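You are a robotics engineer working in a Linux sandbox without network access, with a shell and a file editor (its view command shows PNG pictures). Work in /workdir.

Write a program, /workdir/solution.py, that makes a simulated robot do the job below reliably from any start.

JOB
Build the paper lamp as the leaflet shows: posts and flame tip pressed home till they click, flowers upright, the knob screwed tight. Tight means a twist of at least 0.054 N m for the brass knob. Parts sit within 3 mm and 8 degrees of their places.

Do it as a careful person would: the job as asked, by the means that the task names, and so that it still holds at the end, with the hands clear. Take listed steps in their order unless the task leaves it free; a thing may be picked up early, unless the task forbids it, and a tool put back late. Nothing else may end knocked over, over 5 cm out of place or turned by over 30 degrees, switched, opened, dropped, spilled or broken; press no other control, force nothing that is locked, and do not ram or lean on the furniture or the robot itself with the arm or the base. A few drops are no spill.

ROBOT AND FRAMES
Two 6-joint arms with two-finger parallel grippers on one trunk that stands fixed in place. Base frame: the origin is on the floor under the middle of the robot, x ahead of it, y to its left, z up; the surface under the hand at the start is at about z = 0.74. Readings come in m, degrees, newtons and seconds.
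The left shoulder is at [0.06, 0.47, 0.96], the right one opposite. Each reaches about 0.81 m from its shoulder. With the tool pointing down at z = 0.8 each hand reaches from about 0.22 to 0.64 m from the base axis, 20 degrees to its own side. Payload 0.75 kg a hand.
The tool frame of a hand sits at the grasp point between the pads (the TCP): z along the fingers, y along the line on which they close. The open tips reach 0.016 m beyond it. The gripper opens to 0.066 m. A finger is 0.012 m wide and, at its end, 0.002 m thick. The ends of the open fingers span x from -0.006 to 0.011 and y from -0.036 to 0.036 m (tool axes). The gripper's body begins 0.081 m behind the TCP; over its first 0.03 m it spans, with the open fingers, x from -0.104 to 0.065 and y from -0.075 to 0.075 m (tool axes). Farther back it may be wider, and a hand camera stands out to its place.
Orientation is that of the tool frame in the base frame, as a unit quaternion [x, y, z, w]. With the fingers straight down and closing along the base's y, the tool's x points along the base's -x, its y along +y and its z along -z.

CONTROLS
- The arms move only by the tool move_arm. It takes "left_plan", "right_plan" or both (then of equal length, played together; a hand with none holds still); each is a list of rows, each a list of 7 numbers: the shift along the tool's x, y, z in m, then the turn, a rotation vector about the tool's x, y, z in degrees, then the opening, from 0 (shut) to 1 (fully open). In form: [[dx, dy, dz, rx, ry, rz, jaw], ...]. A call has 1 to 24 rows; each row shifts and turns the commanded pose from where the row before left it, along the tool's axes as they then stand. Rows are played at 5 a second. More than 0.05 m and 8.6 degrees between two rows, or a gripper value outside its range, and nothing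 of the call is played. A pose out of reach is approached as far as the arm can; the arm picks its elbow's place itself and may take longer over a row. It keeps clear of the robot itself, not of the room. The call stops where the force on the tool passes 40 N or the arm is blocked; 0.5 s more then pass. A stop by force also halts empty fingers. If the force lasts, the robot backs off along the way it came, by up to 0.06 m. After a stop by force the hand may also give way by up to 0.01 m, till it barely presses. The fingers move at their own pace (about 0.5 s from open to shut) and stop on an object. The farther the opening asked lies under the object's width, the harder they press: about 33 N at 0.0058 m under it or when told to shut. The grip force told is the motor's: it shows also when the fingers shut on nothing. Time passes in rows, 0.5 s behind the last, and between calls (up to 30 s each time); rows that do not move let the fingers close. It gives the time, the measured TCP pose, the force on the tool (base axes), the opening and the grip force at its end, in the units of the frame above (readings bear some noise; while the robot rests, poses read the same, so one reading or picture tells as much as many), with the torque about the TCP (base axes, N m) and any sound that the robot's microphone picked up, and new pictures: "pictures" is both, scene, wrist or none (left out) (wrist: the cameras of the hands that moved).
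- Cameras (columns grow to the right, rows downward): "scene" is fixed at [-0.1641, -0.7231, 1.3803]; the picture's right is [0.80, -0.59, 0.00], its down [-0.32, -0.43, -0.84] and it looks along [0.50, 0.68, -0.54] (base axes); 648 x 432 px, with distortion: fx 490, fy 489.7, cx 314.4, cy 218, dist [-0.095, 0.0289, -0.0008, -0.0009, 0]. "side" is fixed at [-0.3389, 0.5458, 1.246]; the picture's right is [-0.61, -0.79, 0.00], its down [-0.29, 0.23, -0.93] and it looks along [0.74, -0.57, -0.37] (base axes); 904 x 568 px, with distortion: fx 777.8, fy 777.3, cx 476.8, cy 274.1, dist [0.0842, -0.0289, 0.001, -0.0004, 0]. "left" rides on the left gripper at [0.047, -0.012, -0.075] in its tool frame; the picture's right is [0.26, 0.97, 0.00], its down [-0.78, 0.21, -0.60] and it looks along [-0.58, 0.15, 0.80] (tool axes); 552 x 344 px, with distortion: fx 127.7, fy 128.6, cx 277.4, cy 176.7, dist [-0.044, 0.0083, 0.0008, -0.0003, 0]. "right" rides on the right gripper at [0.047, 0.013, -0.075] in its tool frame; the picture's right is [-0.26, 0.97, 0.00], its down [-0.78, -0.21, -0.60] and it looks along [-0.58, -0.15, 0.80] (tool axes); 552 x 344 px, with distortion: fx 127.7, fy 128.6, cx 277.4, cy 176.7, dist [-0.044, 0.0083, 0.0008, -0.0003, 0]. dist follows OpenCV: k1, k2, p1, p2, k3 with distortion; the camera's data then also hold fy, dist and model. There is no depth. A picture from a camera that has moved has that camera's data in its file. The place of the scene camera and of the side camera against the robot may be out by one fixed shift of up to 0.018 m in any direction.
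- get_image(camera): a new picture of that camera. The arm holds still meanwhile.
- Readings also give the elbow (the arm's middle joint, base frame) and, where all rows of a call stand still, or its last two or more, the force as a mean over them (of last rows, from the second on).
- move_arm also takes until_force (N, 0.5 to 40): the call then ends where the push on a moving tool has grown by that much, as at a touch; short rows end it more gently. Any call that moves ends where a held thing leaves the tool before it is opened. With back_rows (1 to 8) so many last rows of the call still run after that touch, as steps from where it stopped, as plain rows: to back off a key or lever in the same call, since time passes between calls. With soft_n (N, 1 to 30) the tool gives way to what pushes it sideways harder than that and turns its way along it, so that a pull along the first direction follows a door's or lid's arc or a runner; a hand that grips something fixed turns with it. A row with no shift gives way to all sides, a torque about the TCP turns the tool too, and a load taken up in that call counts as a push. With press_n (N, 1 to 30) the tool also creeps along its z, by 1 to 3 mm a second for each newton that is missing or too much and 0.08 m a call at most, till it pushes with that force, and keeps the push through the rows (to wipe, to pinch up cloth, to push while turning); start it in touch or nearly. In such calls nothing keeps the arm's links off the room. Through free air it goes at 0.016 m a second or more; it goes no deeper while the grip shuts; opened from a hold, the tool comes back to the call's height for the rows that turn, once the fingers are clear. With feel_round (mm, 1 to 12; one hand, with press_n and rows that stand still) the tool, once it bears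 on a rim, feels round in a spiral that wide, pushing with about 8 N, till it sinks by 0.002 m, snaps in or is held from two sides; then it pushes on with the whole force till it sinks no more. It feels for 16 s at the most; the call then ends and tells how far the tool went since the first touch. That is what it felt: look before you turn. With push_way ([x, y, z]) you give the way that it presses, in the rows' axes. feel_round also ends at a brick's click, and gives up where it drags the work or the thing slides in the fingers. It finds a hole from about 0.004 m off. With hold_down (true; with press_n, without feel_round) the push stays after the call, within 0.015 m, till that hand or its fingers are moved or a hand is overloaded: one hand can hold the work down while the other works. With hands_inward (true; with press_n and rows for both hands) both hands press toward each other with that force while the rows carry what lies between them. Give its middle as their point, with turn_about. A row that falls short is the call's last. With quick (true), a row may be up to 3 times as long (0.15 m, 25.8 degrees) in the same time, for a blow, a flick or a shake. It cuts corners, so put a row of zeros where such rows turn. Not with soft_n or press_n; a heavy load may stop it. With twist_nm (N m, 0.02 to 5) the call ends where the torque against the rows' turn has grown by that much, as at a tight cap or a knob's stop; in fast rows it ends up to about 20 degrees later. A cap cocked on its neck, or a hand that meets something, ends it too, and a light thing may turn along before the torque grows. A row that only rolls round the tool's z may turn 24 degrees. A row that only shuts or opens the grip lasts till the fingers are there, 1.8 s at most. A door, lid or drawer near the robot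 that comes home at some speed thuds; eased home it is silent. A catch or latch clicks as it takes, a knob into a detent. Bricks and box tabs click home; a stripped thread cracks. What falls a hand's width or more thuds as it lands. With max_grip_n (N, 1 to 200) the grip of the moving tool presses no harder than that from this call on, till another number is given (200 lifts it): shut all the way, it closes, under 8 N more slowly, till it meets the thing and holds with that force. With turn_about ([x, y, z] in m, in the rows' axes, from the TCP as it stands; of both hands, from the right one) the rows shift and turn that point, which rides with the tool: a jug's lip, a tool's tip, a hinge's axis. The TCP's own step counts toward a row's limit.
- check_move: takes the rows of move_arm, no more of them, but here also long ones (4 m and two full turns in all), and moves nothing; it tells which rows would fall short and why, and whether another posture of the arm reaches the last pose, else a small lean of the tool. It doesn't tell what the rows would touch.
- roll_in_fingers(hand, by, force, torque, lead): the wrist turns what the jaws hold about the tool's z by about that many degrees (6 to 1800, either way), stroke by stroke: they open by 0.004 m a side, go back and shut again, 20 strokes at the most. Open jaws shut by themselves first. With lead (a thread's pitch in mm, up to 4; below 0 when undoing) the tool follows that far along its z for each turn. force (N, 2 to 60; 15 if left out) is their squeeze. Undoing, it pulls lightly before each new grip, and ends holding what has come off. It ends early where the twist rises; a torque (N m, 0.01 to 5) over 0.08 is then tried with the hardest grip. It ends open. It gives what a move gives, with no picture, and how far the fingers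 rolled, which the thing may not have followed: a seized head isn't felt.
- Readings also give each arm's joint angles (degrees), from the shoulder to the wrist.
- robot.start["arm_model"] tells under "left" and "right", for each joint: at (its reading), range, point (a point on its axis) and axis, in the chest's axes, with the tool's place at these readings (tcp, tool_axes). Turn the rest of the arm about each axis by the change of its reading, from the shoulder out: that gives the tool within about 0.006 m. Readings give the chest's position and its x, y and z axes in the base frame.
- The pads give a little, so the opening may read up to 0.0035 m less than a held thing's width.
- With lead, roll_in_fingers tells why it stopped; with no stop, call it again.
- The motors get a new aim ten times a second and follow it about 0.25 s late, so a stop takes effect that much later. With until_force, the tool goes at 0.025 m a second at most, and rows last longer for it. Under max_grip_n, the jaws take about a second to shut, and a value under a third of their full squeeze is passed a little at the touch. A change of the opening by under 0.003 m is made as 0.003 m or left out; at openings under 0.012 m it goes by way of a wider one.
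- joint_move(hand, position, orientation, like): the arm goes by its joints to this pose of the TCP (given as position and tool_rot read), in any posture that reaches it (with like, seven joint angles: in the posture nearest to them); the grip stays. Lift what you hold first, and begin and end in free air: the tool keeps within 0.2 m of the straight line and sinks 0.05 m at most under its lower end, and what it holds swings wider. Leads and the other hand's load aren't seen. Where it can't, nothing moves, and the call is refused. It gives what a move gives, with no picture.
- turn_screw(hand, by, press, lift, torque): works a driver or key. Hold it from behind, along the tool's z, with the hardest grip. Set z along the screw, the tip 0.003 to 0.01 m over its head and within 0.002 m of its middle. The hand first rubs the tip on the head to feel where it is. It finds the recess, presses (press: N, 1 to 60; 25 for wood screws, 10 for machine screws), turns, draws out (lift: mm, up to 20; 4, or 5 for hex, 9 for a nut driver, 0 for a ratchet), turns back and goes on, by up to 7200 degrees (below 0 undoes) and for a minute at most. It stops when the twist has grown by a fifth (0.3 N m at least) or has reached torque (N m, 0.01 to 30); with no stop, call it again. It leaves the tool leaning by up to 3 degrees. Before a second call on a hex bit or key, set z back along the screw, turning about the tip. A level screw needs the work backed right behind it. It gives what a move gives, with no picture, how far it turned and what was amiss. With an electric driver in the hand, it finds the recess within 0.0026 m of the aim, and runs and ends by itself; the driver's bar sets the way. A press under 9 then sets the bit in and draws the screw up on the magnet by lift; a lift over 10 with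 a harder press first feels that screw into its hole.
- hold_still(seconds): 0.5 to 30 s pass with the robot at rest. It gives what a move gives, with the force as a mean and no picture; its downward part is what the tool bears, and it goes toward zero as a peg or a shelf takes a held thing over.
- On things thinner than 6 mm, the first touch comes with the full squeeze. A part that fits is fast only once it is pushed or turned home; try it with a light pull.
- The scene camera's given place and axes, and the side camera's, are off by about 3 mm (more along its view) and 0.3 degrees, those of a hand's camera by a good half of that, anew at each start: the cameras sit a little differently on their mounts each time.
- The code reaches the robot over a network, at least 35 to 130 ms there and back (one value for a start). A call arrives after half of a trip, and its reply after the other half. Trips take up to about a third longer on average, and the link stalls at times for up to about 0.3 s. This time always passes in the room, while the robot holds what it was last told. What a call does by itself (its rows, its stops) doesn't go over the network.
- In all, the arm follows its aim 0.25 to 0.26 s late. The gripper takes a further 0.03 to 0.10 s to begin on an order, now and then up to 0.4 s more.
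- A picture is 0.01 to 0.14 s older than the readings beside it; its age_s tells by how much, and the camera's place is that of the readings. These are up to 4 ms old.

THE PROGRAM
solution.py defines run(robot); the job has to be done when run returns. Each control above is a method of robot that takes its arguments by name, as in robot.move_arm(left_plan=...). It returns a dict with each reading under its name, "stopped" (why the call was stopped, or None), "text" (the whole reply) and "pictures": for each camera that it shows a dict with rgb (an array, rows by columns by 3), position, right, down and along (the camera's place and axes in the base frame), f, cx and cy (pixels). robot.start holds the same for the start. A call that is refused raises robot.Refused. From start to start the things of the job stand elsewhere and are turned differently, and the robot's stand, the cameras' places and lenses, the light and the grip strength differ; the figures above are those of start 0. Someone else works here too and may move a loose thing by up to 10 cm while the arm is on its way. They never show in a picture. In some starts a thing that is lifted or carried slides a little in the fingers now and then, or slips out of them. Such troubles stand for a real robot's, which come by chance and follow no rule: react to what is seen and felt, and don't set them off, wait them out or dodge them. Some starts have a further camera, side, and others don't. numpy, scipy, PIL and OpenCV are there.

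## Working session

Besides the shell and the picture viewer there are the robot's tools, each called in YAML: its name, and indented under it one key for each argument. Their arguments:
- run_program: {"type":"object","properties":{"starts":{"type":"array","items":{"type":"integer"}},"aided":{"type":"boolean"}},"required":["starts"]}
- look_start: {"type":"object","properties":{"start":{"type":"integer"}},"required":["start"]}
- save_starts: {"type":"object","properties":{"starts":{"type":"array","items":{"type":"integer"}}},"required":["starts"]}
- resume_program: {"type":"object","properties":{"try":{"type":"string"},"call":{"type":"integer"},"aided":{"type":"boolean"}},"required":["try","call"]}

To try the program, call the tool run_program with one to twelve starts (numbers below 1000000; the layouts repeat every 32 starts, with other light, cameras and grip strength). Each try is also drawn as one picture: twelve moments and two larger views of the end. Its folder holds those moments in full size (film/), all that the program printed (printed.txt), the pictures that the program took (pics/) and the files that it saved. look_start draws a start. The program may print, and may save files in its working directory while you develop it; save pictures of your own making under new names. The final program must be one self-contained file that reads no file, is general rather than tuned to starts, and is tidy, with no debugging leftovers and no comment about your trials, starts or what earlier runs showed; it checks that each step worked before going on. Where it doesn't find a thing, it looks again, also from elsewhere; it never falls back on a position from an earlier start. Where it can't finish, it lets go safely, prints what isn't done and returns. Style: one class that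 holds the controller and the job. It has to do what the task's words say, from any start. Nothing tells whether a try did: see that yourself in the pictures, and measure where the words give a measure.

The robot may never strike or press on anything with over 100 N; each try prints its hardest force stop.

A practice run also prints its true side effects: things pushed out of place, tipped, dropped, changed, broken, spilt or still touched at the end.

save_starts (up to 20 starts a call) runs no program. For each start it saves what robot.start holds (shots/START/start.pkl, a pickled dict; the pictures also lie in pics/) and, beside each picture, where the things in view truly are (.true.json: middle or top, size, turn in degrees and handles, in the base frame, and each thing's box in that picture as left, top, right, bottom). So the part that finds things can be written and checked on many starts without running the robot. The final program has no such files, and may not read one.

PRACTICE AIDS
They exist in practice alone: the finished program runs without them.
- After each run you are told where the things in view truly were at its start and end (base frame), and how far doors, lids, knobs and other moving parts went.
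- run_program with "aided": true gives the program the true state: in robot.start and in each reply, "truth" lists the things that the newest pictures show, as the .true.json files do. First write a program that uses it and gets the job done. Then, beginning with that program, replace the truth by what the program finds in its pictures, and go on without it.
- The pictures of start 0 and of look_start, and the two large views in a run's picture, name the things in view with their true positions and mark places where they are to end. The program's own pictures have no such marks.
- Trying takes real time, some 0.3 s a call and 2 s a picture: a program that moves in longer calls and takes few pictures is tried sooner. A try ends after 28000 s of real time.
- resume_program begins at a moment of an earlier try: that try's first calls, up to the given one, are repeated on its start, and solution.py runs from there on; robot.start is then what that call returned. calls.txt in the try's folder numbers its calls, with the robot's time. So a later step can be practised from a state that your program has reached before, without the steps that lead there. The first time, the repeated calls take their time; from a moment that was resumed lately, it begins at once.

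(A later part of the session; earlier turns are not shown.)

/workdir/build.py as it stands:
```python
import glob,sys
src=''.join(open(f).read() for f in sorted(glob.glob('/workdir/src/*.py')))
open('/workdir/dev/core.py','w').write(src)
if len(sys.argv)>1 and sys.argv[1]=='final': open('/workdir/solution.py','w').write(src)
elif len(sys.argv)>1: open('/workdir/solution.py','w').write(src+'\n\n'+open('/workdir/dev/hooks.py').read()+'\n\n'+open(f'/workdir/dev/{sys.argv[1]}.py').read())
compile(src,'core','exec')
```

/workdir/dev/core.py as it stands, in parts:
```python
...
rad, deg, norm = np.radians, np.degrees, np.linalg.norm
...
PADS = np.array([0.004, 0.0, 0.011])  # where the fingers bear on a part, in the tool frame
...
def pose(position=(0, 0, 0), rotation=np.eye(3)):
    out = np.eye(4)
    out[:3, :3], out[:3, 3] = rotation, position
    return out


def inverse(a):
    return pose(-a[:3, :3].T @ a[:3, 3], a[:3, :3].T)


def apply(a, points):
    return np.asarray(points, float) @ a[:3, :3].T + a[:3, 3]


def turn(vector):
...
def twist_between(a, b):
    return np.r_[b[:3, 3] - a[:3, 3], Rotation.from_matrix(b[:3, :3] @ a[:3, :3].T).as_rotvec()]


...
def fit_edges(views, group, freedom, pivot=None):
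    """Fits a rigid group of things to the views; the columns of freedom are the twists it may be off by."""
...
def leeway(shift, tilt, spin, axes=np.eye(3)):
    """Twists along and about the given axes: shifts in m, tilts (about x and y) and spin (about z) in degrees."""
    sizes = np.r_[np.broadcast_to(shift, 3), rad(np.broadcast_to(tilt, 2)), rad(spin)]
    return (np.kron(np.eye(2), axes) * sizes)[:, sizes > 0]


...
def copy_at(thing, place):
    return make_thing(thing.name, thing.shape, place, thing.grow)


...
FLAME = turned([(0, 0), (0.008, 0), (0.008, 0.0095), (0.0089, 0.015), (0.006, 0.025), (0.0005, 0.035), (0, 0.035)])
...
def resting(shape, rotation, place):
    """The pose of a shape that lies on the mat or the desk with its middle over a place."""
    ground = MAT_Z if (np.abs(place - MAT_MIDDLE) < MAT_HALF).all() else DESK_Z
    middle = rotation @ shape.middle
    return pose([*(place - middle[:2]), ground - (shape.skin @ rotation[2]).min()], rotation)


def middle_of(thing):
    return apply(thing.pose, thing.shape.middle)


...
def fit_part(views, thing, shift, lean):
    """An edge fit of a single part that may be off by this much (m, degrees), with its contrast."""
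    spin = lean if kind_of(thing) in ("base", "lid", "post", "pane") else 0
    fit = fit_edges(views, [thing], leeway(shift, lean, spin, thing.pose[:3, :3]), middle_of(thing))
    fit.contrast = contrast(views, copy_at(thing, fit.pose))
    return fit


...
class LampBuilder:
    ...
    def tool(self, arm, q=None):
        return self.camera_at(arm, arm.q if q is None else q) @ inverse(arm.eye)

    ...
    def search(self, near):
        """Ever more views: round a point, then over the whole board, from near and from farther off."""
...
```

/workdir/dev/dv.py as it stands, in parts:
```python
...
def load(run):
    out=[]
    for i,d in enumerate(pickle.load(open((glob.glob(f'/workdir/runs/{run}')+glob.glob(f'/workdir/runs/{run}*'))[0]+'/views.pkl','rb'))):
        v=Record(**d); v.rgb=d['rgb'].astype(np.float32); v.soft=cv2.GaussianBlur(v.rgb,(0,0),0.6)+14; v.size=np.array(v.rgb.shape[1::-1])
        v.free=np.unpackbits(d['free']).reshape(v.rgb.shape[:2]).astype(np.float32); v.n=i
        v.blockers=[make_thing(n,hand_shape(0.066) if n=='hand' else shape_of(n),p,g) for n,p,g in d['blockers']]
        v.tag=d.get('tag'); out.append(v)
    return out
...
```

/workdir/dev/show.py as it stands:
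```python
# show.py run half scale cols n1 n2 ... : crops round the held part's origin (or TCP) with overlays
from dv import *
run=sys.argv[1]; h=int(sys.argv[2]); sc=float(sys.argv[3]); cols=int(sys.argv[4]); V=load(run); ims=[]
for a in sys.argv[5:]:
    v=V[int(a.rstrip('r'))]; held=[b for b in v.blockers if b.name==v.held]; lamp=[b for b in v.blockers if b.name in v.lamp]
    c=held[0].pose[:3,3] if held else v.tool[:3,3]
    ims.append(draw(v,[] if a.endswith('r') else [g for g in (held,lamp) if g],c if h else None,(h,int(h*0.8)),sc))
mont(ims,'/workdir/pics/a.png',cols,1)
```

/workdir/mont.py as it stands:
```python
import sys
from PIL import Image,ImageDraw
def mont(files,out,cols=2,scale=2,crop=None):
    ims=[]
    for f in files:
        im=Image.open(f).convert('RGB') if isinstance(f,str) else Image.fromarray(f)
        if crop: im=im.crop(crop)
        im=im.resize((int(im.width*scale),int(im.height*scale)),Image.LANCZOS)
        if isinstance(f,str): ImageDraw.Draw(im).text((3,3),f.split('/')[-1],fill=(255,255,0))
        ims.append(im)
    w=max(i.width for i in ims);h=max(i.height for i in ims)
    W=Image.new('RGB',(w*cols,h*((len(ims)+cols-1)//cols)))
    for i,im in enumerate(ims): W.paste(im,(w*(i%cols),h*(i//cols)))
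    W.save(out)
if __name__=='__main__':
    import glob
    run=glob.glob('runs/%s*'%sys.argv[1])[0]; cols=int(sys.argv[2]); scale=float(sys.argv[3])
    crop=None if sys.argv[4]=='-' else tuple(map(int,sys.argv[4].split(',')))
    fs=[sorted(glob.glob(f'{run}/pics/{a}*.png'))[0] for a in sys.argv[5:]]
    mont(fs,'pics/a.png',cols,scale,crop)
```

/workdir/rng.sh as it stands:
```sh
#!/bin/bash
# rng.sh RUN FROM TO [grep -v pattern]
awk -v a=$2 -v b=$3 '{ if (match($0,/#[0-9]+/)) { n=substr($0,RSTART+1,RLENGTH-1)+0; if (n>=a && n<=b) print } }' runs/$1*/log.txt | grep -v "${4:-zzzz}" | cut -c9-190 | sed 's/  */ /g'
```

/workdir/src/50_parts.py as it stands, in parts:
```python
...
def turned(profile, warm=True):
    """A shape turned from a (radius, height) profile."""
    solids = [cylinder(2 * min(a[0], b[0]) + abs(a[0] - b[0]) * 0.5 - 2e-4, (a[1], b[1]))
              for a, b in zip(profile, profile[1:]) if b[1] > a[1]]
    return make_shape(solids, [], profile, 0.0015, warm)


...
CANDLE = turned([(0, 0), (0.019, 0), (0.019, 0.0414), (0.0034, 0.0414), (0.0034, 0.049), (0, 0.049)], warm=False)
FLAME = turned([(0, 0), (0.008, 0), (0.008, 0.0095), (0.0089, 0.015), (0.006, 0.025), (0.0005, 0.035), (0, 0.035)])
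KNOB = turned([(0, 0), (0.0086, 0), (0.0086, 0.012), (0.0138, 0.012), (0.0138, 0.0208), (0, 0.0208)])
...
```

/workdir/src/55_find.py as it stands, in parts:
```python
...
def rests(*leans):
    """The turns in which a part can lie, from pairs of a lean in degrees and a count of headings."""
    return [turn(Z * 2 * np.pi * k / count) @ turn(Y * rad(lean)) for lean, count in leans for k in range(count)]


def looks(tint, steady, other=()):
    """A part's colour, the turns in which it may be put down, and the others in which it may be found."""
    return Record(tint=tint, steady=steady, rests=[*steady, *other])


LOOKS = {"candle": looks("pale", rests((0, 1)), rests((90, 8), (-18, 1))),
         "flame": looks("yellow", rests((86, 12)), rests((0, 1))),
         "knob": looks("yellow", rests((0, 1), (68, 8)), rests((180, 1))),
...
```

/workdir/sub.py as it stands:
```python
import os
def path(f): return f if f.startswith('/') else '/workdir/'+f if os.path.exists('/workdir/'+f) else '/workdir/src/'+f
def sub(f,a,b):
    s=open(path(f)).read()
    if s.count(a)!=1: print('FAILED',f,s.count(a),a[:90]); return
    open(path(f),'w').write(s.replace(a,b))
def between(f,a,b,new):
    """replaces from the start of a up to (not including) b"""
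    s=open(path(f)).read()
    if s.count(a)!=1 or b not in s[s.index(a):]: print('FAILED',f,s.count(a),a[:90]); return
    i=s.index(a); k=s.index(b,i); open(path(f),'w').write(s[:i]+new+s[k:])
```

```bash
cd /workdir && ./rng.sh 032_start9 60 240 " look \| lamp \|raked" | cut -c1-110 | head -40; echo; ./rng.sh 032_start18 60 200 " look \| lamp " | cut -c1-120 | head -64
```

```text
#60] slide [ 2.29 -1.80 7.35] [5.0, -2.3, 13.2]
#61] slide [ 2.14 -1.64 7.01] [-17.4, 13.7, 11.7]
#62] grip 0.86 0.86 [-0.12 0.30 0.21]
#65] lower [ 1.33 1.56 -0.72] [1.2, -1.5, 3.0]
#66] grip 0.9 0.9 [-0.08 0.29 0.17]
#68] lower [ 0.51 -1.14 1.44] [-6.7, 5.8, 4.7]
#69] slide [ 0.44 -1.07 2.91] [-16.6, 12.2, 1.3]
#70] grip 0.7 0.78 [ 0.15 0.08 0.25]
#71] in [ 0.01 -0.78 0.22]
#78] misfit candle 0.85 289 [ 0.22 -0.57 -0.13] [-0.54 -0.42 0.00] [ 0.17 0.10 0.05 0.17 0.22]
#78] SAVED 02 78
#84] confirm flame 0.81 0.7 [-2.11 -3.33 0.10]
#84] rake [-120.00 0.00 0.00] left 0.35
#108] confirm flame 0.0 0.0 [ 0.01 0.02 -0.00]
#116] sighting flame 0.95 0.67 [ 13.55 81.91 755.46]
#122] confirm flame 0.92 0.76 [-0.47 -0.23 1.46]
#122] rake [-115.91 31.06 0.00] left 0.32
#142] confirm flame 0.0 0.0 [-0.00 -0.00 0.01]
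#150] sighting flame 0.92 0.72 [ 9.65 84.03 755.49]
#156] confirm flame 0.8 0.65 [-0.70 -0.19 3.28]
#156] rake [-120.00 0.00 0.00] left 0.34
#180] confirm flame 0.0 0.0 [-0.06 0.04 0.02]
#189] sighting flame 0.89 0.7 [ 14.85 74.94 756.59]
#195] confirm flame 0.86 0.72 [-0.51 -0.87 0.96]
#195] TROUBLE the flame is out of reach
#195] rake [-115.91 31.06 0.00] left 0.63
#217] confirm flame 0.0 0.0 [ 0.02 -0.06 -0.02]
#225] sighting flame 0.98 0.75 [ 11.03 106.48 756.27]
#231] confirm flame 0.86 0.69 [-0.08 0.06 0.86]
#231] TROUBLE the flame is out of reach
#231] TROUBLE the flame is out of reach
#231] TROUBLE the flame is out of reach
#231] TROUBLE the flame is out of reach
#231] TROUBLE the flame is out of reach
#231] GAVE UP the flame is out of reach Traceback (most recent call last):

#60] grip 0.66 0.82 [ 0.08 0.01 0.36]
#61] in [-0.68 0.05 -0.30]
#68] misfit candle 0.84 304 [ 0.76 0.34 0.44] [ 0.10 -0.94 -0.00] [ 0.12 0.14 0.05 0.19 0.20]
#68] SAVED 02 68
#74] confirm flame 0.75 0.81 [ 0.91 0.51 -0.73]
#74] route flame 1.52 right right 50.0 50.0
#78] take flame 0.75 51 [-0.83 0.02 -0.03]
#81] gripped 0.0163 29.8 [ 0.25 0.19 0.04]
#83] grip 0.42 0.6 [-0.02 -0.11 0.06]
#88] grip 0.63 0.64 [ 0.04 0.03 0.11]
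#90] lower [ 0.03 0.48 -0.56] [1.4, 0.4, 4.3]
#91] grip 0.61 0.64 [ 0.04 -0.00 0.14]
#93] lower [ 1.87 -0.01 2.27] [2.4, 1.4, 5.2]
#94] press 4 [ 1.00 -0.89 8.65] [1.1, 1.0, -3.5]
#95] press 7 [ 1.14 -0.82 8.55] [-6.7, -5.1, 9.6]
#96] press 9 [ 0.80 -1.07 8.65] [8.8, 6.1, 1.4]
#98] grip 0.72 0.76 [ 0.03 -0.02 0.04]
#100] lower [ 1.05 -0.44 2.58] [-0.5, -0.1, 5.3]
#101] press 4 [ 1.42 -0.38 8.77] [6.9, 3.2, 6.3]
#102] press 7 [ 1.34 -0.39 8.77] [3.5, 2.5, 10.6]
#103] press 9 [ 1.36 -0.48 8.69] [-4.3, -2.7, 12.4]
#105] grip 0.62 0.6 [ 0.00 0.02 0.04]
#107] lower [ 1.01 -0.31 2.29] [1.4, -0.4, 5.3]
#108] press 4 [ 0.94 -0.31 8.75] [-7.1, -3.4, 4.5]
#109] press 7 [ 1.01 -0.32 8.63] [-1.8, -0.6, 8.6]
#110] press 9 [ 1.12 -0.12 8.55] [-4.8, -3.6, 11.7]
#112] grip 0.73 0.69 [ 0.00 0.02 -0.01]
#114] lower [ 1.39 -0.07 1.57] [0.9, 0.7, 3.8]
#115] press 4 [ 1.00 -0.17 8.07] [11.4, 7.2, -3.1]
#116] press 7 [ 1.52 0.01 7.89] [-6.2, -5.3, 10.2]
#117] press 9 [ 1.31 -0.18 7.90] [7.3, 5.0, 2.5]
#119] grip 0.69 0.74 [ 0.01 -0.01 -0.03]
#121] lower [ 0.15 0.33 1.95] [-0.5, -0.6, 6.1]
#122] press 4 [ 0.53 0.35 8.33] [-6.0, -4.9, 6.1]
#123] press 7 [-0.35 -0.05 8.51] [9.7, 6.9, -0.1]
#124] press 9 [ 0.15 -0.04 8.30] [-6.6, -4.1, 11.3]
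#126] grip 0.65 0.8 [-0.01 0.01 0.06]
#128] lower [ 0.72 0.78 2.17] [-2.4, -1.9, 6.0]
#129] press 4 [ 0.68 0.70 8.64] [-5.9, -4.1, 4.9]
#130] press 7 [ 0.36 0.38 8.71] [10.4, 6.7, -0.2]
#131] press 9 [ 0.49 0.38 8.52] [1.1, 1.5, 13.1]
#133] grip 0.63 0.69 [ 0.02 -0.05 0.17]
#135] lower [ 1.16 1.75 2.06] [1.3, -0.1, 5.5]
#136] press 4 [ 0.98 1.38 8.58] [-5.7, -1.7, 3.7]
#137] press 7 [ 0.49 1.08 8.78] [9.1, 8.0, -0.3]
#138] press 9 [ 0.52 1.08 8.50] [2.6, 2.1, 11.9]
#140] grip 0.66 0.62 [ 0.02 -0.02 0.09]
#142] lower [ 0.86 0.75 1.96] [-1.4, -1.5, 4.4]
#143] press 4 [ 0.58 0.17 8.61] [7.9, 5.5, -2.8]
#144] press 7 [ 0.60 0.46 8.32] [3.8, 1.8, 10.5]
#145] press 9 [ 1.70 1.05 8.33] [-7.8, -4.8, 12.5]
#146] TROUBLE the flame does not find its peg
#149] grip 0.59 0.7 [ 0.01 -0.02 0.25]
#151] lower [ 0.06 1.15 -1.68] [0.5, -0.5, 3.9]
#152] grip 0.72 0.71 [ 0.03 -0.03 0.07]
#154] lower [ 0.50 0.47 2.30] [-0.2, 0.2, 5.2]
#155] press 4 [ 0.46 0.47 8.67] [-8.5, -5.3, 6.6]
#156] press 7 [ 0.51 0.47 8.68] [-7.0, -3.9, 9.6]
#157] press 9 [-0.29 -0.12 8.82] [10.9, 6.4, 1.1]
#159] grip 0.64 0.71 [-0.03 -0.01 0.02]
#161] lower [ 0.36 0.18 2.25] [-1.9, -1.8, 6.2]
#162] press 4 [ 0.39 0.18 8.64] [-8.5, -4.6, 6.8]
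#163] press 7 [ 0.68 0.48 8.63] [-7.7, -5.8, 10.0]
#164] press 9 [-0.34 -0.41 8.80] [9.6, 7.0, 2.2]
```

```bash
cd /workdir && for s in 8 11 12 13 14 15; do echo "start $s: $(grep ' stroke ' runs/032_start$s/log.txt | awk '{printf "%.2f/%.2f ", $(NF-3), $(NF-2)}' | tr ' ' '\n' | tail -19 | tr '\n' ' ') n=$(grep -c ' stroke ' runs/032_start$s/log.txt) turns $(grep ' stroke ' runs/032_start$s/log.txt | tail -1 | awk '{print $(NF-4)}')"; echo "   gap: $(grep '\] *knob ' runs/032_start$s/log.txt | awk '{printf "%.1f ", $NF}' | tr ' ' '\n' | tail -8 | tr '\n' ' ')  heading: $(grep '\] *lamp ' runs/032_start$s/log.txt | tail -6 | sed 's/.*\] *lamp [^]]*\] //' | awk '{printf "%.1f ", $1}')"; done
```

```text
start 8: 0.08/0.01 0.05/0.02 0.07/-0.03 0.07/-0.02 0.04/0.06 0.07/0.02 0.08/0.10 0.12/0.13 0.07/0.15 0.11/0.10 0.14/0.06 0.05/0.10 0.19/0.19 0.25/0.22  n=14 turns 17
   gap: 4.0 3.7 3.2 2.9 2.5 1.9 1.5 1.0   heading: 0.7 0.6 0.3 0.4 0.2 -0.1 
start 11: 0.04/0.06 0.06/0.04 0.06/0.02 0.05/0.02 0.06/0.04 0.07/0.02 0.10/0.05 0.07/0.04 0.05/-0.01 0.07/0.08 0.12/0.09 0.11/0.08 0.07/-0.03 0.09/0.03 0.09/-0.03 0.11/0.08 0.21/0.15 0.21/0.15  n=18 turns 14
   gap: 3.3 3.0 2.6 2.2 1.9 1.5 1.2 0.9   heading: -0.7 -1.2 -0.6 -0.8 -0.8 -1.5 
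start 12: 0.02/0.00 0.09/0.04 0.09/0.01 0.05/-0.01 0.10/0.03 0.12/0.05 0.13/0.01 0.08/-0.03 0.07/0.05 0.08/-0.03 0.11/-0.04 0.02/-0.07 0.07/-0.04 0.07/0.05 0.11/0.01 0.12/0.01 0.11/0.05 0.21/0.13 0.23/0.14  n=19 turns 13
   gap: 3.4 3.1 2.5 2.3 1.9 1.5 1.2 1.0   heading: -0.6 -0.6 -0.6 -0.6 -0.4 -0.7 
start 13: 0.08/-0.04 0.12/-0.01 0.08/0.03 0.11/0.02 0.10/-0.01 0.13/0.01 0.15/0.02 0.06/0.00 0.12/0.08 0.11/0.03 0.08/0.01 0.09/0.05 0.13/0.07 0.31/0.26 0.25/0.23  n=15 turns 16
   gap: 3.4 3.0 2.5 2.1 1.7 1.1 0.9 0.5   heading: 2.7 2.5 2.5 2.9 2.6 1.9 
start 14: 0.04/-0.07 0.08/-0.01 -0.03/-0.07 0.08/-0.02 0.10/0.02 0.08/-0.02 0.07/0.01 0.01/-0.11 0.09/0.05 0.07/-0.07 0.09/0.01 0.09/-0.04 0.06/-0.08 0.08/0.01 0.31/0.30 0.26/0.22  n=16 turns 15
   gap: 3.4 2.9 2.6 2.2 1.9 1.5 1.1 0.8   heading: -0.5 -0.4 -0.4 -0.3 0.6 -0.2 
start 15: 0.08/0.03 0.04/0.02 0.06/-0.07 0.07/0.00 0.12/0.01 0.10/0.04 0.05/0.03 0.05/0.03 0.07/0.02 0.04/0.02 0.04/-0.02 0.06/-0.02 0.19/0.15 0.27/0.21  n=14 turns 17
   gap: 4.1 3.6 3.2 2.8 2.3 1.9 1.5 1.2   heading: -0.7 -0.6 -0.6 -0.6 -0.7 -1.1 
```

```bash
cd /workdir && grep " look " runs/032_start18/log.txt | awk '{ if (match($0,/#[0-9]+/)) { n=substr($0,RSTART+1,RLENGTH-1)+0; if (n>=69 && n<=120) print } }' | cut -c9-30 | tr -s ' ' | tr '\n' ' '; ./rng.sh 032_start18 200 400 " look \| lamp \|press\|lower" | cut -c1-100 | tail -32
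```

```text
#71] look 19 right  #74] look 20 right  #78] look 21 right  #83] look 22 right  #88] look 23 right  #91] look 24 right  #98] look 25 right  #105] look 26 right #112] look 27 right #119] look 28 right #201] grip 0.8 0.8 [ 0.02 0.02 0.08]
#207] TROUBLE the flame does not find its peg
#210] grip 0.57 0.57 [ 0.01 0.00 0.15]
#213] grip 0.75 0.75 [ 0.06 0.06 0.16]
#220] grip 0.7 0.78 [ 0.01 -0.04 0.02]
#227] grip 0.63 0.77 [ 0.04 -0.01 0.08]
#234] grip 0.72 0.69 [ 0.02 -0.00 0.01]
#241] grip 0.67 0.65 [ 0.02 -0.01 0.04]
#248] grip 0.68 0.77 [ 0.03 0.03 0.10]
#255] grip 0.65 0.68 [ 0.01 0.05 0.09]
#262] grip 0.69 0.86 [ 0.01 -0.03 0.04]
#268] TROUBLE the flame does not find its peg
#271] grip 0.6 0.66 [ 0.01 0.02 0.17]
#274] grip 0.78 0.78 [ 0.05 0.03 0.21]
#281] grip 0.65 0.79 [-0.05 0.03 0.05]
#288] grip 0.62 0.76 [ 0.02 -0.00 0.04]
#295] grip 0.64 0.66 [ 0.05 0.02 0.18]
#302] grip 0.71 0.68 [ 0.06 0.04 0.21]
#309] grip 0.77 0.77 [ 0.04 0.02 0.21]
#316] grip 0.71 0.77 [-0.04 0.05 0.10]
#323] grip 0.66 0.67 [ 0.03 -0.01 0.03]
#336] misfit flame 0.64 79 [ 0.54 0.21 6.24] [-0.06 -0.18 0.00] [ 0.16 0.39 0.11 0.77 0.41]
#340] take flame 0.72 39 [ 0.05 0.23 0.16]
#343] gripped 0.0 21.1 [ 1.55 1.83 0.78]
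#346] TROUBLE the fingers did not get hold of the flame
#349] take flame 0.39 28 [ 0.06 0.06 0.04]
#353] gripped 0.0 23.0 [ 0.51 0.39 1.50]
#356] TROUBLE the fingers did not get hold of the flame
#359] take flame 0.42 29 [ 0.05 0.11 0.06]
#362] gripped 0.0 23.7 [ 1.12 -0.18 -0.36]
#365] TROUBLE the fingers did not get hold of the flame
#365] GAVE UP the fingers did not get hold of the flame Traceback (most recent call last):
```

```bash
cd /workdir/dev && cat shf.py | head -20; python3 show.py 032_start18 45 6 3 22 23 24 24r 25 27
```

```text
# shf.py run name half scale cols n.. : crops round a named thing; suffix r = raw
from dv import *
run,name=sys.argv[1:3]; h=int(sys.argv[3]); sc=float(sys.argv[4]); cols=int(sys.argv[5]); V=load(run); ims=[]
for a in sys.argv[6:]:
    v=V[int(a.rstrip('r'))]; th=[b for b in v.blockers if b.name==name][:1]
    ims.append(draw(v,[] if a.endswith('r') else [th],middle_of(th[0]),(h,int(h*0.8)),sc))
mont(ims,'/workdir/pics/a.png',cols,1)
```

View /workdir/pics/a.png

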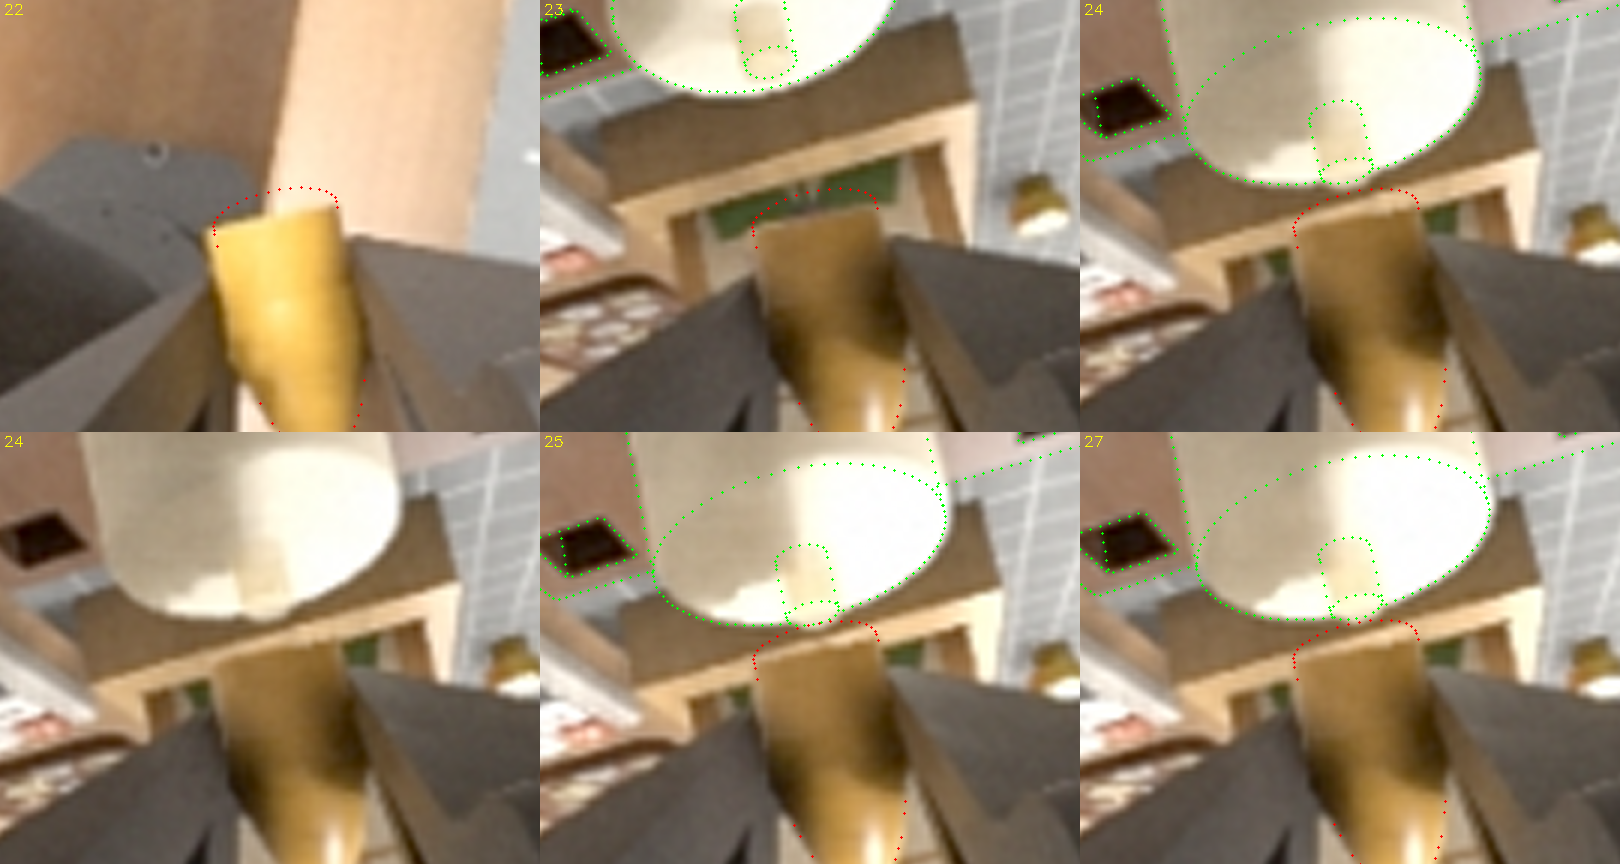

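```bash
cd /workdir/dev && python3 shf.py 032_start18 flame 45 6 3 19 20 21 19r 20r 21r; python3 - <<'E'
from dv import *
V=load('032_start18')
for k in (19,20,21,22,23):
    v=V[k]; f=[b for b in v.blockers if b.name=='flame'][0]
    print(k,np.round(1e3*middle_of(f),1),np.round(f.pose[:3,2],2),np.round(1e3*v.tool[:3,3]),np.round(v.tool[:3,2],2),np.round(v.tool[:3,0],2))
E
```

```text
19 [-172.80   43.20  749.10] [ 0.41 -0.91  0.10] [-178.00   62.00  795.00] [ 0.05 -0.07 -1.00] [ 0.50 -0.86  0.09]
20 [-172.80   43.20  749.10] [ 0.41 -0.91  0.10] [-170.00   38.00  797.00] [ 0.14 -0.11 -0.99] [-0.75  0.63 -0.17]
21 [-172.80   43.30  748.40] [ 0.36 -0.93  0.10] [-164.00   19.00  788.00] [-0.20  0.53 -0.82] [-0.30  0.76  0.57]
22 [-173.30   42.80  777.30] [ 0.39 -0.92  0.10] [-172.00   39.00  784.00] [-0.21  0.53 -0.83] [-0.33  0.76  0.56]
23 [ -1.50   0.30 858.60] [-0.00 -0.00  1.00] [ -2.00  -6.00 863.00] [-0.00  0.76 -0.64] [-0.00 -0.64 -0.76]
```

View /workdir/pics/a.png

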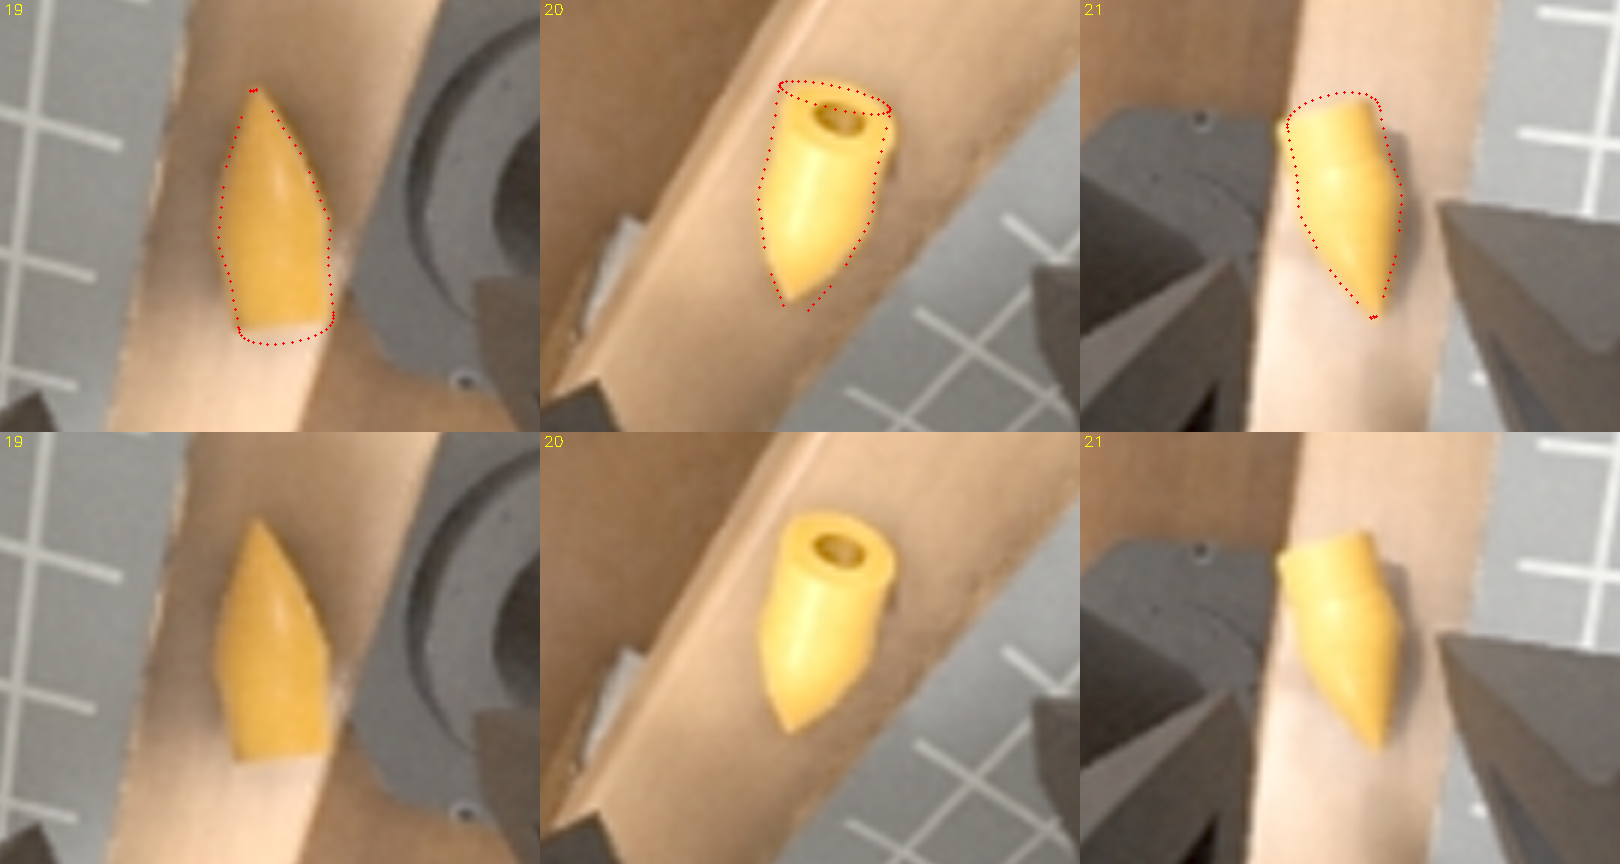

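```bash
cd /workdir && sed -n 46,115p src/55_find.py; python3 - <<'E'
import glob,json
for s in range(20):
    for f in sorted(glob.glob('/workdir/shots/%d/pics/*.true.json'%s)):
        for t in (lambda d: d if isinstance(d,list) else d.get('things',d))(json.load(open(f))):
            if 'flame' in str(t.get('name')): print(s,{k:v for k,v in t.items() if k in('middle','size','turn')}); break
        else: continue
        break
E
```

```text
def kind_of(thing):
    return thing.name.split()[0]


def others_in(view, thing):
    return [other for other in view.blockers if other.name != thing.name]


def contrast(views, thing):
    """By how much a thing's outline, where it is thought to be, holds more of its colour than the rim round it."""
    size, local, sums = norm(thing.shape.high - thing.shape.low) / 2 + 0.003, inverse(thing.pose), np.zeros((2, 2))
    disc = np.stack(np.meshgrid(*[np.linspace(-size, size, 30)] * 2), -1).reshape(-1, 2)
    for view in views:
        eye = view.pose[:3, 3]
        points = middle_of(thing) + disc @ np.linalg.svd([middle_of(thing) - eye])[2][1:]
        points = points[unblocked(view, points, others_in(view, thing))]
        inner, outer = (hidden(thing.shape, apply(local, eye), apply(local, 2 * points - eye), grow) for grow in (0, 0.004))
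        colour, trust = tint(view, points, LOOKS[kind_of(thing)].tint)
        sums += [[colour[part] @ trust[part], trust[part].sum()] for part in (inner, outer & ~inner)]
    return (sums[:, 0] / (sums[:, 1] + 3)) @ [1, -1]


def fit_part(views, thing, shift, lean):
    """An edge fit of a single part that may be off by this much (m, degrees), with its contrast."""
    spin = lean if kind_of(thing) in ("base", "lid", "post", "pane") else 0
    fit = fit_edges(views, [thing], leeway(shift, lean, spin, thing.pose[:3, :3]), middle_of(thing))
    fit.contrast = contrast(views, copy_at(thing, fit.pose))
    return fit


def sightings(views, thing, count=4):
    """Fits of a part at the places where the views show most of its colour, best first."""
    look, shape, step = LOOKS[kind_of(thing)], thing.shape, 0.003
    cells = np.stack(np.meshgrid(np.arange(-0.21, 0.095, step), np.arange(-0.53, 0.47, step), indexing="ij"), -1)
    level = MAT_Z + 0.55 * (shape.high - shape.low).min()
    points, total, known = np.c_[cells.reshape(-1, 2), np.full(cells.size // 2, level)], 0.0, 1e-9
    for view in views:
        way = view.pose[:3, 3] - points
        colour, trust = tint(view, points, look.tint)
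        weight = trust * unblocked(view, points, others_in(view, thing)) * way[:, 2] ** 4 / norm(way, axis=1) ** 6
        total, known = total + weight * colour, known + weight
    plan, known = ((each.reshape(cells.shape[:2])).astype(np.float32) for each in (total / known, known > 0.3))
    reach = np.arange(-33, 34) * step
    patch = np.stack(np.meshgrid(reach, reach, [0.0], indexing="ij"), -1).reshape(-1, 3)
    answers = []
    for rotation in look.rests:
        local = inverse(resting(shape, rotation, np.zeros(2)))
        inner = hidden(shape, apply(local, Z * 9), apply(local, patch + Z * DESK_Z)).reshape(67, 67).astype(np.float32)
        outer = cv2.dilate(inner, cv2.getStructuringElement(cv2.MORPH_ELLIPSE, (7, 7))) - inner
        inside, around = (cv2.filter2D(plan * known, -1, mask, borderType=0)
                          / (cv2.filter2D(known, -1, mask, borderType=0) + 0.15 * mask.sum()) for mask in (inner, outer))
        answers.append((inside - around) * (cv2.filter2D(known, -1, inner, borderType=0) > 0.5 * inner.sum()))
    answers, fits, first = np.array(answers), [], np.max(answers)
    for _ in range(count):
        best = answers.max()
        if best < (0.4 * first if fits else 0.06):
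            break
        place = cells[np.unravel_index(answers.max(0).argmax(), plan.shape)]
        near = norm(cells - place, axis=-1) < 0.008
        nearest = sorted(views, key=lambda view: norm(view.pose[:3, 3] - [*place, level]) + (
            not unblocked(view, np.array([[*place, level]]), others_in(view, thing))[0]))[:3]
        for k in np.argsort(-answers[:, near].max(1))[:8]:
            if answers[k, near].max() > 0.75 * best:
                guess = resting(shape, look.rests[k], cells[near][answers[k, near].argmax()])
                fit = fit_part(nearest, copy_at(thing, guess), 0.0035, 9 if shape.high[2] > 0.02 else 3)
                fits.append(fit)
        answers[:, norm(cells - place, axis=-1) < 0.02] = 0
    return sorted(fits, key=lambda fit: -fit.quality * fit.contrast)
0 {'size': [0.018, 0.018, 0.035]}
1 {'size': [0.018, 0.018, 0.035]}
2 {'size': [0.018, 0.018, 0.035]}
3 {'size': [0.018, 0.018, 0.035]}
4 {'size': [0.018, 0.018, 0.035]}
5 {'size': [0.018, 0.018, 0.035]}
6 {'size': [0.018, 0.018, 0.035]}
7 {'size': [0.018, 0.018, 0.035]}
8 {'size': [0.018, 0.018, 0.035]}
9 {'size': [0.018, 0.018, 0.035]}
10 {'size': [0.018, 0.018, 0.035]}
11 {'size': [0.018, 0.018, 0.035]}
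12 {'size': [0.018, 0.018, 0.035]}
13 {'size': [0.018, 0.018, 0.035]}
14 {'size': [0.018, 0.018, 0.035]}
15 {'size': [0.018, 0.018, 0.035]}
16 {'size': [0.018, 0.018, 0.035]}
17 {'size': [0.018, 0.018, 0.035]}
18 {'size': [0.018, 0.018, 0.035]}
19 {'size': [0.018, 0.018, 0.035]}
```

```bash
cd /workdir && cat > /tmp/p.py <<'E'
from sub import *
sub('50_parts.py','''FLAME = turned([(0, 0), (0.008, 0), (0.008, 0.0095), (0.0089, 0.015), (0.006, 0.025), (0.0005, 0.035), (0, 0.035)])''',
'''FLAME = turned([(0.0034, 0.008), (0.0034, 0), (0.008, 0), (0.008, 0.0095), (0.0089, 0.015), (0.006, 0.025), (0.0005, 0.035),
                (0, 0.035)])''')
sub('55_find.py','''"flame": looks("yellow", rests((86, 12)), rests((0, 1))),''','''"flame": looks("yellow", rests((86, 12)), rests((106, 12), (0, 1))),''')
E
PYTHONPATH=/workdir python3 /tmp/p.py && python3 build.py full && grep -n "def make_shape" -A42 src/40_shape.py && cat dev/dv.py | head -40
```

```text
28:def make_shape(solids, holes=(), profile=(), gap=0.002, warm=True):
29-    """Edges are the boxes' creases, and the outline of a (radius, height) profile turned about z."""
30-    points, tangents = [np.zeros((0, 3))], [np.zeros((0, 3))]
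31-    boxes = [b for b in (*solids, *holes) if not b.round]
32-    for axis in range(3):
33-        a, b = (axis + 1) % 3, (axis + 2) % 3
34-        corners = itertools.product(*({c for block in boxes for c in (block.low[k], block.high[k])} for k in (a, b)))
35-        cuts = sorted({c for block in boxes for c in (block.low[axis], block.high[axis])})
36-        counts = [(p, q, max(1, round((q - p) / gap))) for p, q in zip(cuts, cuts[1:]) if q - p > 0.4 * gap]
37-        along = np.array([p + (q - p) * (i + 0.5) / n for p, q, n in counts for i in range(n)])
38-        for corner in corners:
39-            line = np.zeros((len(along), 3))
40-            line[:, axis], line[:, [a, b]] = along, corner
41-            around = line[:, None] + 1e-5 * np.array(
42-                [i * np.eye(3)[a] + j * np.eye(3)[b] for i in (-1, 1) for j in (-1, 1)])
43-            filled = contains([s for s in solids if not s.round], around) & ~contains(holes, around)
44-            points.append(line[filled.sum(1) % 2 == 1])
45-            tangents.append(np.tile(np.eye(3)[axis], (len(points[-1]), 1)))
46-    profile = np.array(profile, float).reshape(-1, 2)
47-    steps = unit(np.diff(profile, axis=0))
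48-    for (radius, height), before, after in zip(profile[1:], steps, steps[1:]):
49-        if before @ after < 0.6:
50-            angle = np.linspace(0, 2 * np.pi, int(2 * np.pi * radius / gap) + 4, endpoint=False)
51-            points.append(np.c_[radius * np.cos(angle), radius * np.sin(angle), np.full_like(angle, height)])
52-            tangents.append(np.c_[-np.sin(angle), np.cos(angle), 0 * angle])
53-    flanks = [(*(p + (q - p) * (i + 0.5) / n), *step) for p, q, step in zip(profile, profile[1:], steps)
54-              if abs(step[1]) > 0.1 for n in [max(1, round(norm(q - p) / gap))] for i in range(n)]
55-    low, high = np.min([s.low for s in solids], 0), np.max([s.high for s in solids], 0)
56-    skin = [(r * np.cos(a), r * np.sin(a), h) for r, h in profile for a in rad(np.arange(0, 360, 30))]
57-    for block in (s for s in solids if not s.round):
58-        grid = np.array(list(itertools.product(*(np.linspace(p, q, int((q - p) / 0.02) + 2)
59-                                                 for p, q in zip(block.low, block.high)))))
60-        skin += list(grid[((grid == block.low) | (grid == block.high)).any(1)])
61-    return Record(solids=list(solids), holes=list(holes), points=np.vstack(points), tangents=np.vstack(tangents),
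62-                  flanks=np.array(flanks).reshape(-1, 4), low=low, high=high, middle=(low + high) / 2, warm=warm,
63-                  skin=np.array(skin))
64-
65-
66-def outline(shape, eye):
67-    """Edge points and their directions as seen from the eye, all in the shape's frame."""
68-    radius, height, outward, upward = shape.flanks.T
69-    cosine = (radius - outward / upward * (height - eye[2])) / max(norm(eye[:2]), 1e-6)
70-    radius, height, outward, upward, cosine = (np.tile(a[np.abs(cosine) < 1], 2)
import pickle,numpy as np,sys,glob,json,time
sys.path.insert(0,'/workdir/dev');sys.path.insert(0,'/workdir')
from core import *
import core
from mont import mont
np.set_printoptions(precision=2,suppress=True,linewidth=200,floatmode='fixed',sign=' ')
def mmdeg(t): return np.r_[t[:3]*1000,deg(t[3:])]
def shape_of(n):
    n=n.rstrip('0123456789 ').split()[-1].upper()
    return getattr(core,n,None)
def load(run):
    out=[]
    for i,d in enumerate(pickle.load(open((glob.glob(f'/workdir/runs/{run}')+glob.glob(f'/workdir/runs/{run}*'))[0]+'/views.pkl','rb'))):
        v=Record(**d); v.rgb=d['rgb'].astype(np.float32); v.soft=cv2.GaussianBlur(v.rgb,(0,0),0.6)+14; v.size=np.array(v.rgb.shape[1::-1])
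        v.free=np.unpackbits(d['free']).reshape(v.rgb.shape[:2]).astype(np.float32); v.n=i
        v.blockers=[make_thing(n,hand_shape(0.066) if n=='hand' else shape_of(n),p,g) for n,p,g in d['blockers']]
        v.tag=d.get('tag'); out.append(v)
    return out
def draw(v,groups=(),centre=None,half=(70,50),scale=4,mask=False,gamma=0.7):
    """crop around 3D centre, overlay edges"""
    c=v.size/2 if centre is None else project(v,np.array(centre,float)); 
    if centre is None: half=(v.size[0]//2,v.size[1]//2)
    o=np.round(c-half).astype(int)
    M=np.array([[scale,0,(0.5-o[0])*scale-.5],[0,scale,(0.5-o[1])*scale-.5]],float)
    src=255*(v.rgb/255)**gamma
    if mask: src=src*(0.6+0.4*v.free[...,None])+(1-v.free[...,None])*[0,0,60]
    im=cv2.warpAffine(src,M,(int(2*half[0]*scale),int(2*half[1]*scale)),flags=cv2.INTER_CUBIC).clip(0,255).astype(np.uint8)
    for g,col in zip(groups,[(255,0,0),(0,255,0),(0,255,255),(255,0,255)]*5):
        P=visible_edges(v,g)[0] if isinstance(g,list) else g
        for p in project(v,P)@M[:,:2].T+M[:,2]: cv2.circle(im,tuple(np.round(p).astype(int)),1 if scale>=4 else 0,col,-1)
    cv2.putText(im,str(v.n),(3,14),0,0.5,(255,255,0))
    return im
```

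```bash
cd /workdir/dev && cat > t_fl3.py <<'E'
from dv import *
import re
core.note=lambda *a:None
for run in sorted(glob.glob('/workdir/runs/03[12]_start*')):
    name=run.split('/')[-1]; L=open(run+'/log.txt').read().split('\n')
    ks=[i for i,l in enumerate(L) if 'confirm flame' in l and ' 0.0 0.0' not in l]
    if not ks: continue
    V=load(name); i=ks[-1]
    looks=[int(re.search(r' look (\d+)',l).group(1)) for l in L[:i] if ' look ' in l][-2:]
    views=[V[k] for k in looks]; f=[b for b in V[looks[-1]+1].blockers if b.name=='flame'][0]
    az=np.arctan2(f.pose[1,2],f.pose[0,2]); out=''
    for lean in (86,106):
        g=resting(FLAME,turn(Z*az)@turn(Y*rad(lean)),middle_of(f)[:2])
        fit=fit_part(views,copy_at(f,g),0.003,8)
        out+=' %d->%.0f q%.2f c%.2f |'%(lean,deg(np.arccos(fit.pose[2,2])),fit.quality,fit.contrast)
    held=[v for v in V if v.held=='flame']
    for v in held[-3:][:2] if len(held)<8 else held[1:3]:
        h=[b for b in v.blockers if b.name=='flame'][0]; tool=v.tool; out+='  '
        for sw in (-20,0,20):
            guess=tool@pose(PADS,turn(Y*rad(sw)))@pose(-PADS)@inverse(tool)@h.pose
            fit=fit_edges([v],[copy_at(h,guess)],leeway((0.002,0.0005,0.002),(1,5),1,tool[:3,:3]),apply(tool,PADS))
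            out+=' %.0f:%.2f'%(deg(twist_between(np.eye(4),inverse(tool)@fit.pose@inverse(h.pose)@tool)[4]),fit.quality)
    print(name[1:],out)
E
python3 t_fl3.py
```

```text
31_start0  86->84 q0.99 c0.81 | 106->88 q0.97 c0.81 |   -16:0.98 -1:0.97 15:0.72   -16:0.93 -1:0.79 17:0.66
31_start10  86->84 q1.00 c0.86 | 106->88 q0.99 c0.84 |   -17:0.86 -1:0.99 15:0.77   -16:0.81 -1:0.94 17:0.74
31_start16  86->84 q0.98 c0.79 | 106->87 q0.99 c0.78 |   -17:0.75 -1:0.92 17:0.68   -16:0.95 -2:0.98 16:0.59
31_start17  86->84 q0.96 c0.81 | 106->91 q0.85 c0.77 |   -16:0.66 1:1.00 15:0.74   -16:0.72 2:1.00 15:0.83
31_start2  86->84 q1.00 c0.84 | 106->84 q1.00 c0.84 |   -9:0.64 -2:0.91 15:0.26   -16:0.44 -1:0.84 17:0.12
31_start5  86->80 q0.99 c0.83 | 106->85 q0.88 c0.81 |   -17:0.72 0:0.90 18:0.61   -15:0.96 -0:0.95 15:0.80
31_start6  86->84 q0.99 c0.83 | 106->87 q0.98 c0.83 |   -17:0.79 0:1.00 15:0.83   -19:0.61 0:0.94 16:0.69
31_start9  86->83 q0.99 c0.80 | 106->85 q1.00 c0.80 |   -17:0.73 0:1.00 16:0.72   -16:0.76 0:0.95 16:0.79
32_start11  86->85 q0.98 c0.79 | 106->88 q0.96 c0.78 |   -15:0.86 -7:0.92 9:0.55   -16:0.86 0:0.86 5:0.64
32_start12  86->84 q0.99 c0.80 | 106->91 q0.97 c0.78 |   -17:0.79 1:0.86 16:0.86   -19:0.66 1:0.95 16:0.79
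32_start13  86->85 q0.97 c0.82 | 106->86 q0.97 c0.81 |   -12:0.52 -1:0.89 12:0.29   -16:0.73 -1:0.92 13:0.49
32_start14  86->86 q0.98 c0.82 | 106->91 q1.00 c0.82 |   -17:0.80 -0:1.00 16:0.68   -15:0.87 -0:0.99 15:0.77
32_start15  86->85 q0.96 c0.85 | 106->87 q0.97 c0.85 |   -16:0.96 -1:1.00 17:0.73   -17:0.85 -0:0.97 16:0.77
32_start18  86->85 q0.70 c0.81 | 106->106 q0.95 c0.87 |   -20:0.69 0:0.68 18:0.90   -21:0.71 0:0.67 18:0.96
32_start8  86->84 q0.92 c0.84 | 106->85 q0.91 c0.84 |   -18:0.70 1:0.90 17:0.57   -17:0.57 1:1.00 16:0.84Traceback (most recent call last):
  File "/workdir/dev/t_fl3.py", line 10, in <module>
    views=[V[k] for k in looks]; f=[b for b in V[looks[-1]+1].blockers if b.name=='flame'][0]
                                               ~^^^^^^^^^^^^^
IndexError: list index out of range
```

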